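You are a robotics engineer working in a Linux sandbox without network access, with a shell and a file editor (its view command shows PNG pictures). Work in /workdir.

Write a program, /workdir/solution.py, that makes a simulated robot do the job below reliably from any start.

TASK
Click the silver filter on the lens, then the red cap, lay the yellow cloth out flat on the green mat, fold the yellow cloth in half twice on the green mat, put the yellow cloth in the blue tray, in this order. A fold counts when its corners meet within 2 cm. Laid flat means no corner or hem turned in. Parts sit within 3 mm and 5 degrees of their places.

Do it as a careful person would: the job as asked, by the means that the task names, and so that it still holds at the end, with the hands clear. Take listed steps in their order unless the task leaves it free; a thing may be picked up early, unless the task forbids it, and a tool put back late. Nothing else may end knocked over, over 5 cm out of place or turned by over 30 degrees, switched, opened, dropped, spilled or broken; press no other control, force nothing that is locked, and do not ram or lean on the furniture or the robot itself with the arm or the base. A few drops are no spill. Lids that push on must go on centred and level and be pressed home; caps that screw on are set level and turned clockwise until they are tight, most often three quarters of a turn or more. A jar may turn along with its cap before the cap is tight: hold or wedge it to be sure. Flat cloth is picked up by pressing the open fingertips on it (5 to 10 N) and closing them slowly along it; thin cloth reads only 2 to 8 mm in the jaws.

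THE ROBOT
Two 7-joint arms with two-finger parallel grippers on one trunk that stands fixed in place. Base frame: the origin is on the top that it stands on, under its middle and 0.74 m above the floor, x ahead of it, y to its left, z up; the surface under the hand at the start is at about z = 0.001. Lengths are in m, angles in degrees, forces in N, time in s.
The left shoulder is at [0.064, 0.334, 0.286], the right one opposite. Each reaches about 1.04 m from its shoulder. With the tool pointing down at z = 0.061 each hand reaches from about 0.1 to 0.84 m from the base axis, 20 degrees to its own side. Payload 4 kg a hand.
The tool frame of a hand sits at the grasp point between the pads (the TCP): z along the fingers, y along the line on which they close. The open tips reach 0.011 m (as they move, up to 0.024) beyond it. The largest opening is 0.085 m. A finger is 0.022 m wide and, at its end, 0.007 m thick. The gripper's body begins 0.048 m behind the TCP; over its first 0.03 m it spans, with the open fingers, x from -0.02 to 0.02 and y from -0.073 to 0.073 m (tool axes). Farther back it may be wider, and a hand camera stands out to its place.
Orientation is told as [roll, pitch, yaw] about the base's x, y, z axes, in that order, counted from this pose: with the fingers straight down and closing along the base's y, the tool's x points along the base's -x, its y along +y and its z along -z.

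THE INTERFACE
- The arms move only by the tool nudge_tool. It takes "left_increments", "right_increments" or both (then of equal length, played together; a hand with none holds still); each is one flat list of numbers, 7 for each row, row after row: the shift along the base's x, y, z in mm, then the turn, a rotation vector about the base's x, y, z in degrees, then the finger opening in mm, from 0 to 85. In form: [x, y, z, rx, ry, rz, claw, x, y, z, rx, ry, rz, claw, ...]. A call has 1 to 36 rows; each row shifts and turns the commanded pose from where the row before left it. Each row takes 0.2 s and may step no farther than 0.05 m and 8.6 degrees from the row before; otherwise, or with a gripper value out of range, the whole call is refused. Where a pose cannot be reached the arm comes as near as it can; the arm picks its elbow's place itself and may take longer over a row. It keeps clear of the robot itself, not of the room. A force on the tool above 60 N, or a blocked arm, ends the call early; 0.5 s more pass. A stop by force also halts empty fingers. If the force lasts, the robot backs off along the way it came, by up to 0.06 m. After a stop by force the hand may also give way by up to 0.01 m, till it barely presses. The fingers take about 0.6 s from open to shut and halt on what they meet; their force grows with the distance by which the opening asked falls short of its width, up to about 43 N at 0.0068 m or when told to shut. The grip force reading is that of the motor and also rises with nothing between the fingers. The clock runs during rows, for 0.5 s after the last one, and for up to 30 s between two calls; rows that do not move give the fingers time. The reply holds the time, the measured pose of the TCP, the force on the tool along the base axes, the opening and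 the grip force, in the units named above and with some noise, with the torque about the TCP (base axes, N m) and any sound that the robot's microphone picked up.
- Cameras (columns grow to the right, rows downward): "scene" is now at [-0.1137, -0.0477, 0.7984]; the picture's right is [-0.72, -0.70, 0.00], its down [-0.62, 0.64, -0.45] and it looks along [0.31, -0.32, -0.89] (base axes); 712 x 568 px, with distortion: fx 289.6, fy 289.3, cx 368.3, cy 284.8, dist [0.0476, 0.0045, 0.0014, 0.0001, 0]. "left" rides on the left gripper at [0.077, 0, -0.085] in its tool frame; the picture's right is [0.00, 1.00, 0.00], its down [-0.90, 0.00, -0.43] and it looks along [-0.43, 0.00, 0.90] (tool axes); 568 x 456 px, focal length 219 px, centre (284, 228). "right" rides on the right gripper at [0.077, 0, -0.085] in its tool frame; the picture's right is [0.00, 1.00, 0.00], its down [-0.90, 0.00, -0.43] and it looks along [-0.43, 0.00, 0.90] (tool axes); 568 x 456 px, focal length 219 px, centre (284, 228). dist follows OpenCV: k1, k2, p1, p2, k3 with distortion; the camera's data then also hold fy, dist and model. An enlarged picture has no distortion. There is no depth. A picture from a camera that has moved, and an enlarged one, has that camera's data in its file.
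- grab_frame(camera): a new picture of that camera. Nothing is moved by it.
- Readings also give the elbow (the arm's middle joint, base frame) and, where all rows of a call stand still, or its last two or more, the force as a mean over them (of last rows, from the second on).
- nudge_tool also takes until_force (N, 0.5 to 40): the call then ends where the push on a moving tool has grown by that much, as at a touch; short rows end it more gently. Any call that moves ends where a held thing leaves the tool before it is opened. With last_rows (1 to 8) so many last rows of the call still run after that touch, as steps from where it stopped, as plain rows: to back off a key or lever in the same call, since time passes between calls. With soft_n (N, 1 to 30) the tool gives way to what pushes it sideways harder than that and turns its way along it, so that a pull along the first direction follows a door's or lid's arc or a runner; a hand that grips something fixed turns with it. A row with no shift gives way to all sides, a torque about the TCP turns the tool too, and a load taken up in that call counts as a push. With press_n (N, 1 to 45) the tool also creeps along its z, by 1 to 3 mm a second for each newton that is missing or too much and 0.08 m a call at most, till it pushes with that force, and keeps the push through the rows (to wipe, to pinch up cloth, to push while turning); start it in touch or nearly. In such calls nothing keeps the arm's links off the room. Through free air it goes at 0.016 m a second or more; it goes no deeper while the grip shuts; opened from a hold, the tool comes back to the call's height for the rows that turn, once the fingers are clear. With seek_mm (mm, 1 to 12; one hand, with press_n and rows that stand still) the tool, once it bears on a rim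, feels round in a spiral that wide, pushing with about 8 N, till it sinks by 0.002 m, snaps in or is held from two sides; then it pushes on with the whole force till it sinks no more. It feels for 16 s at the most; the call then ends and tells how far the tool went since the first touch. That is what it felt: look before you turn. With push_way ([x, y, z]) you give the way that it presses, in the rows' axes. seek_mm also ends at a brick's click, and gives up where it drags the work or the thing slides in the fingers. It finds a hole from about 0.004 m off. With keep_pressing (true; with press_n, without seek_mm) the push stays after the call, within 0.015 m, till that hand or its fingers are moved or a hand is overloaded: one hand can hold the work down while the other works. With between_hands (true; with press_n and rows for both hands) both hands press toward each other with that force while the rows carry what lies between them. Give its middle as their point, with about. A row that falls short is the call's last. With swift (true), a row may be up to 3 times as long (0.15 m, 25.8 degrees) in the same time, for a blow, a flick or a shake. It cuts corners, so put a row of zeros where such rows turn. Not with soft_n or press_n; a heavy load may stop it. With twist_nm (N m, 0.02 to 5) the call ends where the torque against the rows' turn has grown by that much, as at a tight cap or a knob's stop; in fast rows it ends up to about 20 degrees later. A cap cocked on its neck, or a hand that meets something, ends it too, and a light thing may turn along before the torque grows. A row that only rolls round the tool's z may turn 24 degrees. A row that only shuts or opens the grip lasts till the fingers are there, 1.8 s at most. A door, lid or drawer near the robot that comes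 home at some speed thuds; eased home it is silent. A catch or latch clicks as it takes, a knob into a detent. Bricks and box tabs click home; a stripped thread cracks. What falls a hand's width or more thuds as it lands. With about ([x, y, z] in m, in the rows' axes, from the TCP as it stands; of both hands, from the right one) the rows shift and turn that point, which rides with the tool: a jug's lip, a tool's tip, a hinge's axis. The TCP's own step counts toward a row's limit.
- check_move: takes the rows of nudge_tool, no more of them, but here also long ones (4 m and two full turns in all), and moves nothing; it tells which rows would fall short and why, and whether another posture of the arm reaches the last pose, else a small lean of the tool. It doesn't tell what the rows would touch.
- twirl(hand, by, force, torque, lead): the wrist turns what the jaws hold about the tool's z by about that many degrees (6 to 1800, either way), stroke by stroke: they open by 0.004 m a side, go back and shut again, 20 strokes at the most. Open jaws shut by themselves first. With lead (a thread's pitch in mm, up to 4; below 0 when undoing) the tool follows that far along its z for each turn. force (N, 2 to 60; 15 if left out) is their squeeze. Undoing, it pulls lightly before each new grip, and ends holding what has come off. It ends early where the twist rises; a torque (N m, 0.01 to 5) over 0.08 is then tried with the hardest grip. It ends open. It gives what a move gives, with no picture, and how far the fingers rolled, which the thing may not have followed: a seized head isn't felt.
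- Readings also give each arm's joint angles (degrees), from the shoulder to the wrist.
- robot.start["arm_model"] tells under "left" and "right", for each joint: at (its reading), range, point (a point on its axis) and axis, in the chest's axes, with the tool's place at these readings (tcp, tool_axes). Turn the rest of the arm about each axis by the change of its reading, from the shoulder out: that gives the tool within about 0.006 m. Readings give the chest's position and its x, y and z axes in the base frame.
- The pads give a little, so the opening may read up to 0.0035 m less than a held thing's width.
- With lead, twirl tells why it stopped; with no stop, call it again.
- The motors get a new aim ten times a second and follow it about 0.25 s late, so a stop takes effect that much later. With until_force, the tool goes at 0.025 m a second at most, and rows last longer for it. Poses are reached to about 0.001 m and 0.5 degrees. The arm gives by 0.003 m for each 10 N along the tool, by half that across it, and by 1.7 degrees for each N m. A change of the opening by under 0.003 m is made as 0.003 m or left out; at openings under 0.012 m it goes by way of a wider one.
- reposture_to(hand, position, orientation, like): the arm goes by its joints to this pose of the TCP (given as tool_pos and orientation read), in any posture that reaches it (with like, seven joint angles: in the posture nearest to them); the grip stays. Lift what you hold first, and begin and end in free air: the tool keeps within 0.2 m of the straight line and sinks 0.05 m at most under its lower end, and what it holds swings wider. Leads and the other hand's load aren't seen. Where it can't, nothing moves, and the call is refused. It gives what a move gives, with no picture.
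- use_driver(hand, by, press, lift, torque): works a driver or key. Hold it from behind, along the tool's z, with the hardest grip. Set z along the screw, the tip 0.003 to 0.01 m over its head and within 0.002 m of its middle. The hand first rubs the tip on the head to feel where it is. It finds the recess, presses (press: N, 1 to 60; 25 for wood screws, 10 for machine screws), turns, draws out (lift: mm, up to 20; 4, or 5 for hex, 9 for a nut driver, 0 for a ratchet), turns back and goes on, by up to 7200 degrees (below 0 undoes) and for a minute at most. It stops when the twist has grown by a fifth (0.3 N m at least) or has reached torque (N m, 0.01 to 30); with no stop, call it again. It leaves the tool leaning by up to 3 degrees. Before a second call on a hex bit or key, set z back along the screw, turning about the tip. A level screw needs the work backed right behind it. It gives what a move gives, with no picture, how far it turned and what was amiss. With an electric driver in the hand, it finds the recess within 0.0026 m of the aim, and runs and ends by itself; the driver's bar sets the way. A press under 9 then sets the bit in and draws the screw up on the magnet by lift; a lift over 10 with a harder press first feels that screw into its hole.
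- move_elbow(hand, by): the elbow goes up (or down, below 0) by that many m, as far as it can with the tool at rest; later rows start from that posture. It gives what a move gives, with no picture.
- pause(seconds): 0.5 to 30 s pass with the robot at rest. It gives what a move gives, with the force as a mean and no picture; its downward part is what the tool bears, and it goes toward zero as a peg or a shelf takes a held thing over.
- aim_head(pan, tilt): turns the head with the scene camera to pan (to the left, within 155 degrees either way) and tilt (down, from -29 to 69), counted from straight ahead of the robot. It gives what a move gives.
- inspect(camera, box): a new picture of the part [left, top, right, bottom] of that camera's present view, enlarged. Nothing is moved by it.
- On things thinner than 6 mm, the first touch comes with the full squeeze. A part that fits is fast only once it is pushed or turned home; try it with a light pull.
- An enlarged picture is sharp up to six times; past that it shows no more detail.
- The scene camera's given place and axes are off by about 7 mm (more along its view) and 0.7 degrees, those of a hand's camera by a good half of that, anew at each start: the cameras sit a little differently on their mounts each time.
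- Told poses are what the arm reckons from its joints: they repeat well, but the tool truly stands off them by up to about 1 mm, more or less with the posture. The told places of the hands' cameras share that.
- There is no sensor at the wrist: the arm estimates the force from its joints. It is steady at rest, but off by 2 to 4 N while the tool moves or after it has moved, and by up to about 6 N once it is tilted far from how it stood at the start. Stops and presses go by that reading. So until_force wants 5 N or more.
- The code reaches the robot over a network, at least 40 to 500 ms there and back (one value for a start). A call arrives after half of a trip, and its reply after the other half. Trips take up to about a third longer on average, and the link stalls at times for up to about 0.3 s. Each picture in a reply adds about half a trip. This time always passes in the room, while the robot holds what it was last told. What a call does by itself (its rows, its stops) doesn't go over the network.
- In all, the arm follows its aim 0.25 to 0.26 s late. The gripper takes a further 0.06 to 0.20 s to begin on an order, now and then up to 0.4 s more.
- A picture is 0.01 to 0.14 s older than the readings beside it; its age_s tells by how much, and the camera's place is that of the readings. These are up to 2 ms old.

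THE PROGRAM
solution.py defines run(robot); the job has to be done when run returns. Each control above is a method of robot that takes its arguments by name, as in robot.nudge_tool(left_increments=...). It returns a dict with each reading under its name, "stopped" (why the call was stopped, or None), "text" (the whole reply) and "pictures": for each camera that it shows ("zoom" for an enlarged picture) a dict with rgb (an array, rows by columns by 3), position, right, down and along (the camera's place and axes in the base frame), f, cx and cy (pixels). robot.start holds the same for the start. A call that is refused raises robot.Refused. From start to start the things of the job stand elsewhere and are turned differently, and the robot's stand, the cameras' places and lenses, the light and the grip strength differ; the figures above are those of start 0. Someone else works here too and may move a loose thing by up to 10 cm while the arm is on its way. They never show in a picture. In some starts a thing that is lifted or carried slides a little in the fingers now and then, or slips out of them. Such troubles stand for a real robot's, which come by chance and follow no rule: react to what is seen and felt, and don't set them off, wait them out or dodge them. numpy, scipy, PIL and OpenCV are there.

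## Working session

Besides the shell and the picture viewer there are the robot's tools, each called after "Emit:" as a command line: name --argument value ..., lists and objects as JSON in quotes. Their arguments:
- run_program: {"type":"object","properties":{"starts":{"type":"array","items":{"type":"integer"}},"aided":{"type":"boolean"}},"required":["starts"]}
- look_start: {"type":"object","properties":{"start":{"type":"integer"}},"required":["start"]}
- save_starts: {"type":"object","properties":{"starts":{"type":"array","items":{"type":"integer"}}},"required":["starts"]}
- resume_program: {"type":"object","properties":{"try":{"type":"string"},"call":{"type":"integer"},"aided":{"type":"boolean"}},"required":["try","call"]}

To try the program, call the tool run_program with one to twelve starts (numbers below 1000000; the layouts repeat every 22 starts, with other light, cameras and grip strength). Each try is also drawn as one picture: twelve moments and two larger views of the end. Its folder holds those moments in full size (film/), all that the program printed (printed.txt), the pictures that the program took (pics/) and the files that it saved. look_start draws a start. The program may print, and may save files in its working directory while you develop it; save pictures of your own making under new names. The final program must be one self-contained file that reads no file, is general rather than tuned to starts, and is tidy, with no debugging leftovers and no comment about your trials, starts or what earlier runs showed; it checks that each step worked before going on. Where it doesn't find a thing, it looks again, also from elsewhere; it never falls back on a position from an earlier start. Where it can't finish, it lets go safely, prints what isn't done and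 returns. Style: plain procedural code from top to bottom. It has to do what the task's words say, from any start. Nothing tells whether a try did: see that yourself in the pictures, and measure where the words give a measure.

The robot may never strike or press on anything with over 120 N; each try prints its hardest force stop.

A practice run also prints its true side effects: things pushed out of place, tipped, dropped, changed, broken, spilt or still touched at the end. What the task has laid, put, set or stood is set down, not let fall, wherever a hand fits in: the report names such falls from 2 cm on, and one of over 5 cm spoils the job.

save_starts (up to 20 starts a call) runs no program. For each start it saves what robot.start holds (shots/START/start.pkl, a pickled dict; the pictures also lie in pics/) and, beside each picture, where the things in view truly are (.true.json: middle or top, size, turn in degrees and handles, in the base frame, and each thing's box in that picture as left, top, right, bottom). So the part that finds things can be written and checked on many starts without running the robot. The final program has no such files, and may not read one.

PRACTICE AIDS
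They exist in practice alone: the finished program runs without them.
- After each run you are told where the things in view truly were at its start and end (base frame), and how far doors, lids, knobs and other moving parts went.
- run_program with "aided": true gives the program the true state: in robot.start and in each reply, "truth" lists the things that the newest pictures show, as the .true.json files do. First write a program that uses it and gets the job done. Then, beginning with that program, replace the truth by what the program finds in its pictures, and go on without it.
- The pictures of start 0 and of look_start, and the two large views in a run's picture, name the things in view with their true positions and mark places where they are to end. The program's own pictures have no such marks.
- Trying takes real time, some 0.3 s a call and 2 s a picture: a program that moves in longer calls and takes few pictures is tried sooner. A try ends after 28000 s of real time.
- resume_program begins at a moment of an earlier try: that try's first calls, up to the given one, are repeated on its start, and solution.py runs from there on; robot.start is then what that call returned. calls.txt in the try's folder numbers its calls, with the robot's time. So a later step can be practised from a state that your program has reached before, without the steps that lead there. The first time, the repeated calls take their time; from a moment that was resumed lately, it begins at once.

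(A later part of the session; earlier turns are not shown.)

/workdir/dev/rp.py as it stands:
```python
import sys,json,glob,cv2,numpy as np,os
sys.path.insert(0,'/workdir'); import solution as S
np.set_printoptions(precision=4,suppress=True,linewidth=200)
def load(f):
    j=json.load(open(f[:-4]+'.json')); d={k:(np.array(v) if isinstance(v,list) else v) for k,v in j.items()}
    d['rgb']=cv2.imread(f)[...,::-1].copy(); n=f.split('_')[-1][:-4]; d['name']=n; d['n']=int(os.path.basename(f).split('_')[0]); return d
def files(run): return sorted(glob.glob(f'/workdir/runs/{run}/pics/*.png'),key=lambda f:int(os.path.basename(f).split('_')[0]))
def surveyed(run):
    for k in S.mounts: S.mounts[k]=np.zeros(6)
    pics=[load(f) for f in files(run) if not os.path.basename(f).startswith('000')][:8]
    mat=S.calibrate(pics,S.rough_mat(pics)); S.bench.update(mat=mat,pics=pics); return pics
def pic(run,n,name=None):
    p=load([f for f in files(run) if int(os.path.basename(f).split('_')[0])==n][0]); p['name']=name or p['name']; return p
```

View /workdir/my/z209.png

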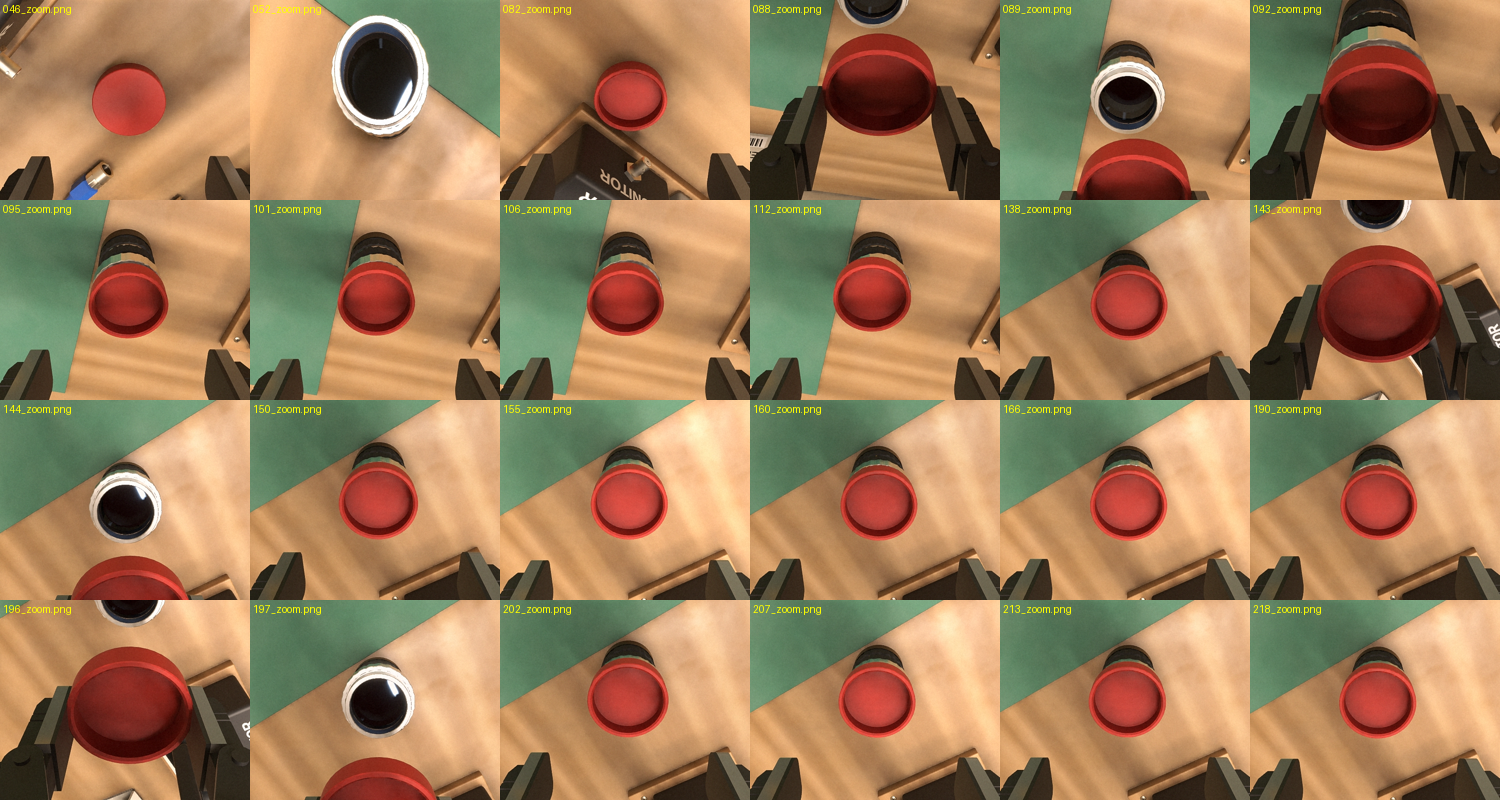

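```bash
cd /workdir/dev; head -c 1500 r3.py; echo; timeout 150 python3 r3.py 149_start198 149_start202 149_start203 149_start205 149_start207 149_start208 2>&1 | tail
```

```text
from rp import *
rows=[]
for run in sys.argv[1:]:
    pics=surveyed(run); S.bench['tray']=T=S.tray_in(pics,S.bench['mat'][:2],0.75)
    if T is None: S.bench['tray']=T=np.array([.306,.344,0,.245,.245])
    F=files(run); names=[f.split('_')[-1][:-4] for f in F]; ims=[]; seen=[]
    lane=S.bench['mat'][1]+0.07*np.sign(-S.bench['mat'][1]-0.2)
    for i in range(10,len(F)-2):
        if names[i]=='scene' and names[i+1] in S.HANDS and names[i+2] in S.HANDS: seen.append(i)
    def tv(P,mid,half,z=0.006):
        pts,v=S.top_view(P,mid,half,z); v=cv2.resize(np.ascontiguousarray(v[::-1,:,::-1].astype(np.uint8)),(256,256),interpolation=cv2.INTER_AREA)
        cv2.putText(v,'%s %d'%(run[-3:],P[0]['n']),(3,14),0,0.45,(255,255,255)); return v
    for i,half in zip(seen[-2:],(0.2,0.128)):
        P=[load(F[i+1]),load(F[i+2])]; O=S.cloth_outline(P,(0.3,lane)); ims.append(tv(P,O.mean(axis=0),half))
    Z=[f for f in F[seen[-2]:seen[-1]] if 'zoom' in f]
    print(run,len(seen),'rounds; zooms',len(Z))
    for f in Z[-2:]: ims.append(cv2.resize(cv2.imread(f)[:,56:512],(256,256),interpolation=cv2.INTER_AREA))
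    ims.append(tv([load(F[-1])],T[:2],0.14,0.008)); rows.append(np.hstack(ims))
cv2.imwrite('/workdir/my/m.png',np.vstack(rows))

149_start198 5 rounds; zooms 2
149_start202 19 rounds; zooms 4
149_start203 5 rounds; zooms 2
149_start205 5 rounds; zooms 2
149_start207 5 rounds; zooms 2
149_start208 5 rounds; zooms 2
```

```bash
cd /workdir; cmp solution.py dev/solution_149.py && echo same; grep -n "print(\|open(\|imwrite\|truth\|pickle\|import \|TODO\|start [0-9]" solution.py; python3 -m pyflakes solution.py 2>&1 | head; grep -n "#" solution.py | cut -c1-170; for s in 198 199 200 201 202 203 204 205 206 207 208 209; do echo $s $(grep -ci "slip\|left the\|thud" runs/149_start$s/calls.txt) $(ls runs/149_start$s | tr '\n' ' '); done
```

```text
same
6:from itertools import permutations, product
8:import cv2
9:import numpy as np
10:from scipy.optimize import least_squares
11:from scipy.spatial import cKDTree
12:from scipy.spatial.transform import Rotation
1373:        print(f'Stopped, as {trouble}. Not done: {"; ".join(left_to_do)}.')
python3.13: No module named pyflakes
29:# ---------------------------------------------------------------- geometry
73:# ---------------------------------------------------------------- the arms
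188:# ---------------------------------------------------------------- cameras
303:# ---------------------------------------------------------------- mat, tray and the cameras' mounts
370:# ---------------------------------------------------------------- finding the lens, the filter and the cap
372:SIZE = {'lens': (0.023, 0.066), 'filter': (0.025, 0.022), 'cap': (0.025, 0.014)}      # radius, height
373:RIMS = {      # radius, depth under the top, and the arc that shows well, counted from the side away from the camera
433:    best = np.array([0.0, 0.0, 1.0])      # shift along x and y, and scale
446:# ---------------------------------------------------------------- keeping clear
448:HAND_BALLS = np.array([      # x, y, z from the fingertips in the tool's axes, and radius
512:# ---------------------------------------------------------------- looking round
514:bench = {}      # the last look round: its pictures, the mat and the clutter; later also the lens
558:# ---------------------------------------------------------------- clicking the parts on
560:STACK_TOP = {'lens': 0.066, 'filter': 0.078, 'cap': 0.082}      # height of the lens with the parts on it
689:        bench['lens'] = part[:2]      # The lens came along, so the part is fast on it.
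716:# ---------------------------------------------------------------- seeing the cloth and the tray
898:# ---------------------------------------------------------------- holding the cloth
900:LAYER = 0.85      # the cloth's thickness under the fingertips, in mm
1061:# ---------------------------------------------------------------- laying the cloth flat
1063:NEAREST = 0.074      # how near to the camera mast the cloth can hang
1064:# The held hem's way, as distance ahead and height: the cloth comes to hang free, and the mat combs its other hem forward.
1188:# ---------------------------------------------------------------- folding
1225:        # A corner that stands up seems to lie too far out.
1229:    # The upper hem stays a little short: the next fold draws the lower corner in.
1261:# ---------------------------------------------------------------- into the tray
1268:    else:      # No room beyond the tray: the cloth comes in from the near side.
1308:# ---------------------------------------------------------------- the job
1329:    folds, laid_out = 0, False       # what the cloth should have had done to it by now
198 0 calls.txt film film.png pics printed.txt solution.py
199 0 calls.txt film film.png pics printed.txt solution.py
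200 0 calls.txt film film.png pics printed.txt solution.py
201 0 calls.txt film film.png pics printed.txt solution.py
202 0 calls.txt film film.png pics printed.txt solution.py
203 0 calls.txt film film.png pics printed.txt solution.py
204 0 calls.txt film film.png pics printed.txt solution.py
205 0 calls.txt film film.png pics printed.txt solution.py
206 0 calls.txt film film.png pics printed.txt solution.py
207 0 calls.txt film film.png pics printed.txt solution.py
208 0 calls.txt film film.png pics printed.txt solution.py
209 0 calls.txt film film.png pics printed.txt solution.py
```

View /workdir/my/m.png

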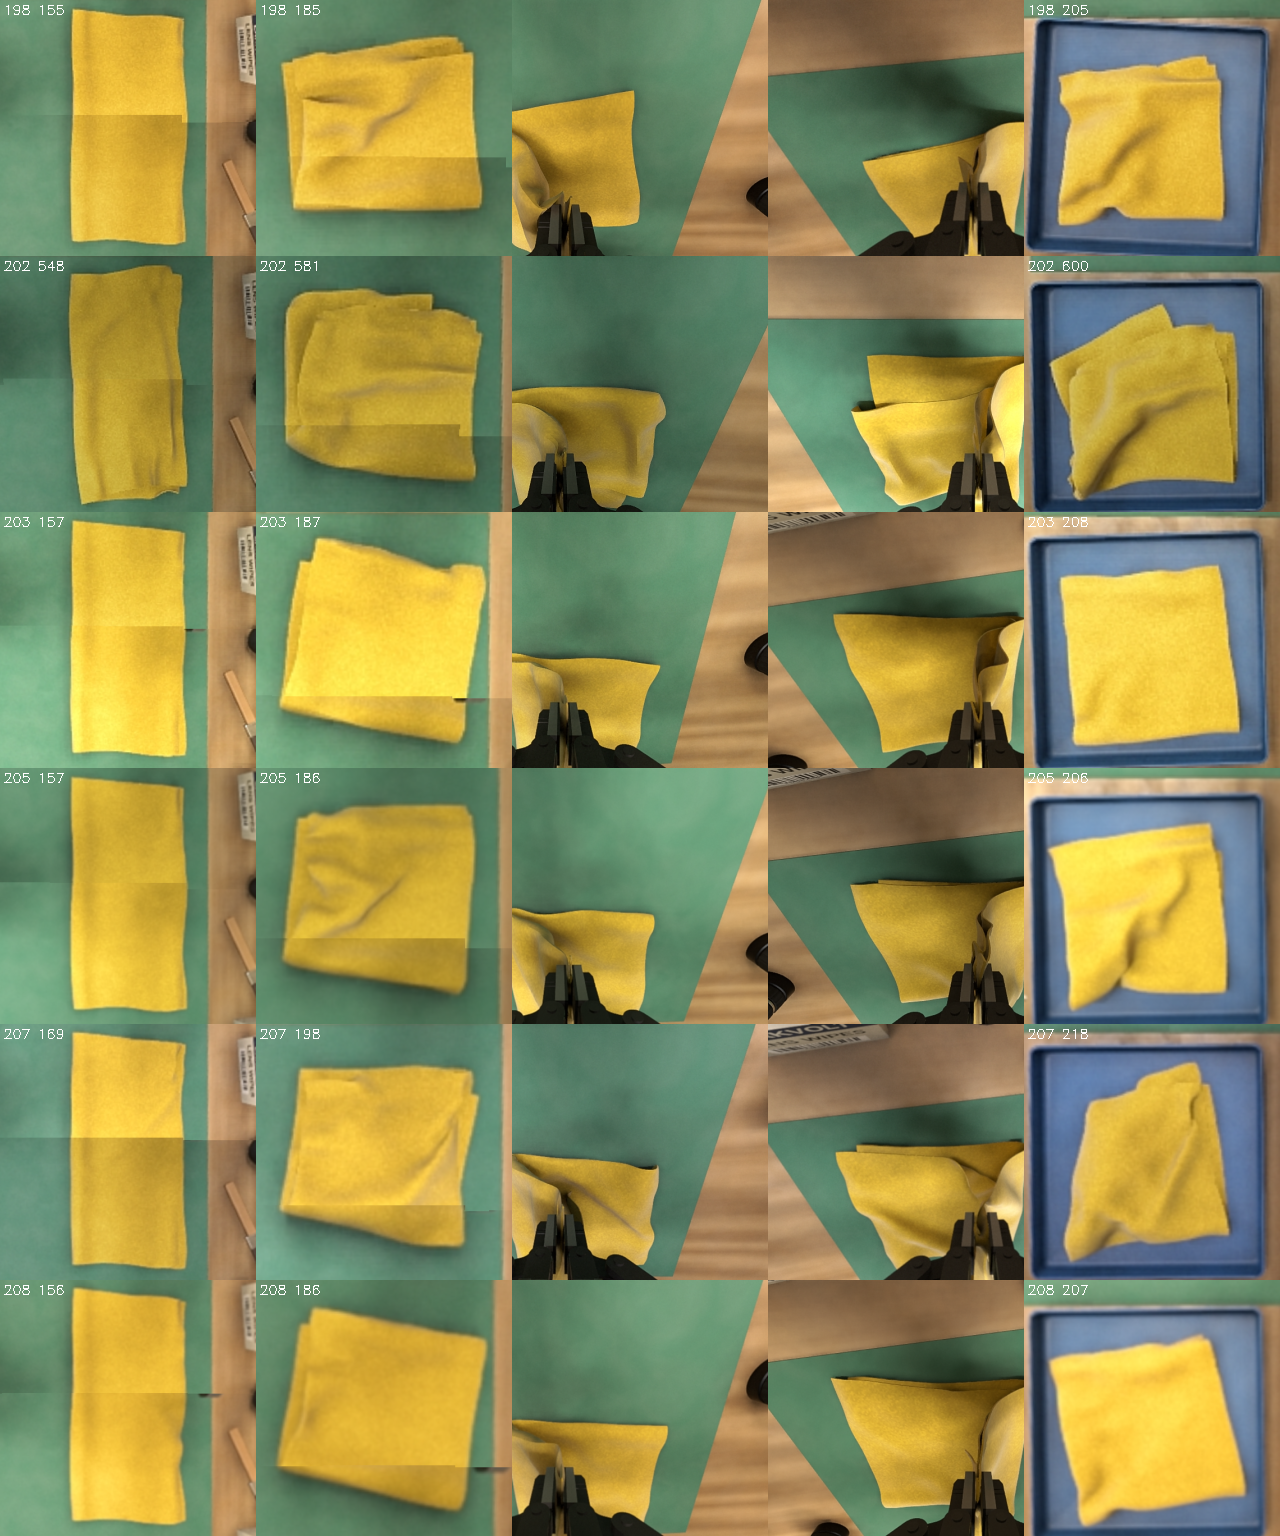

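View /workdir/runs/149_start202/film.png

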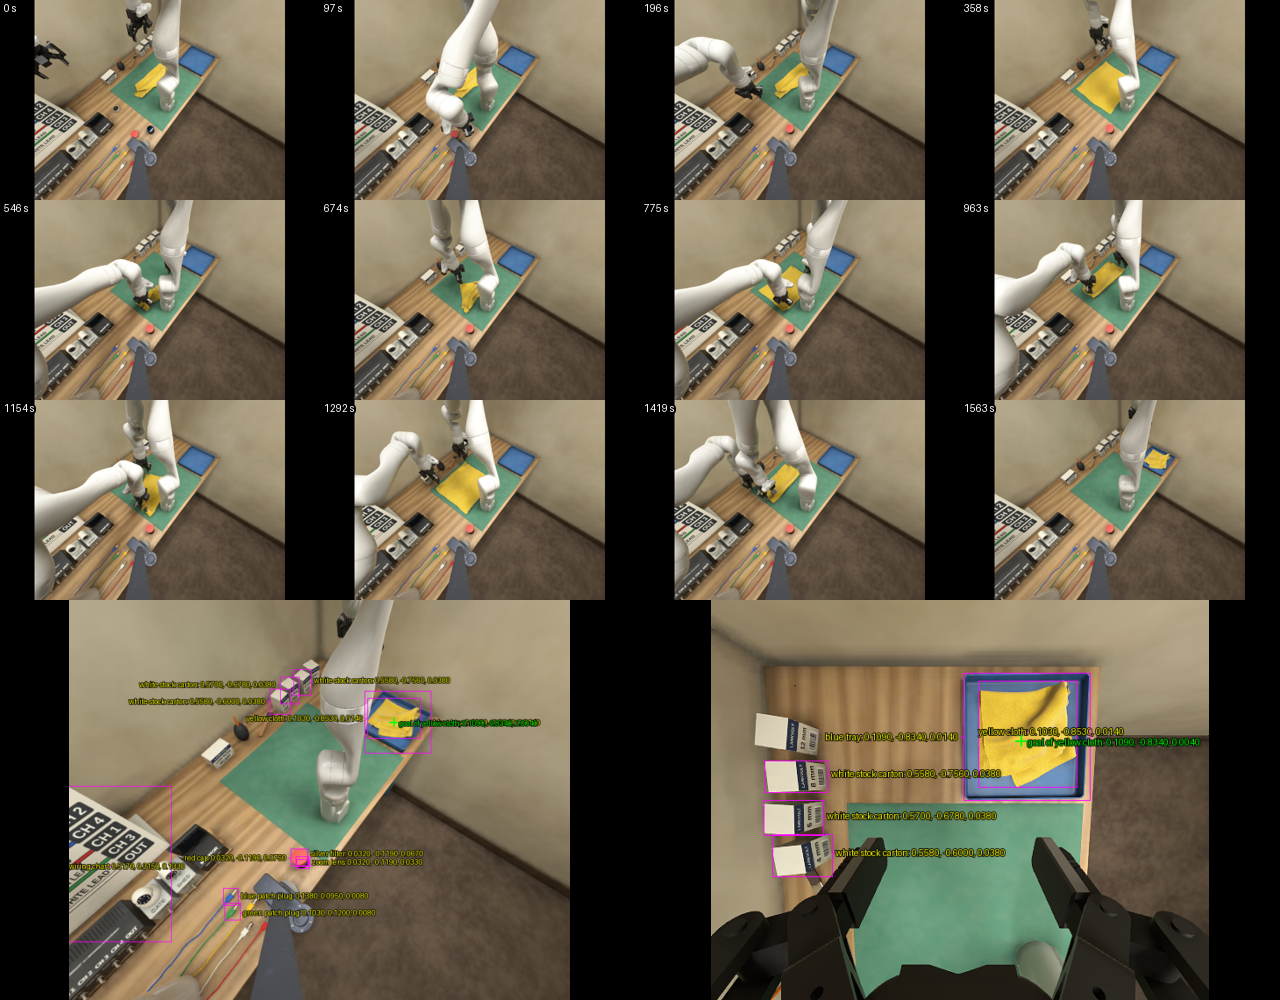

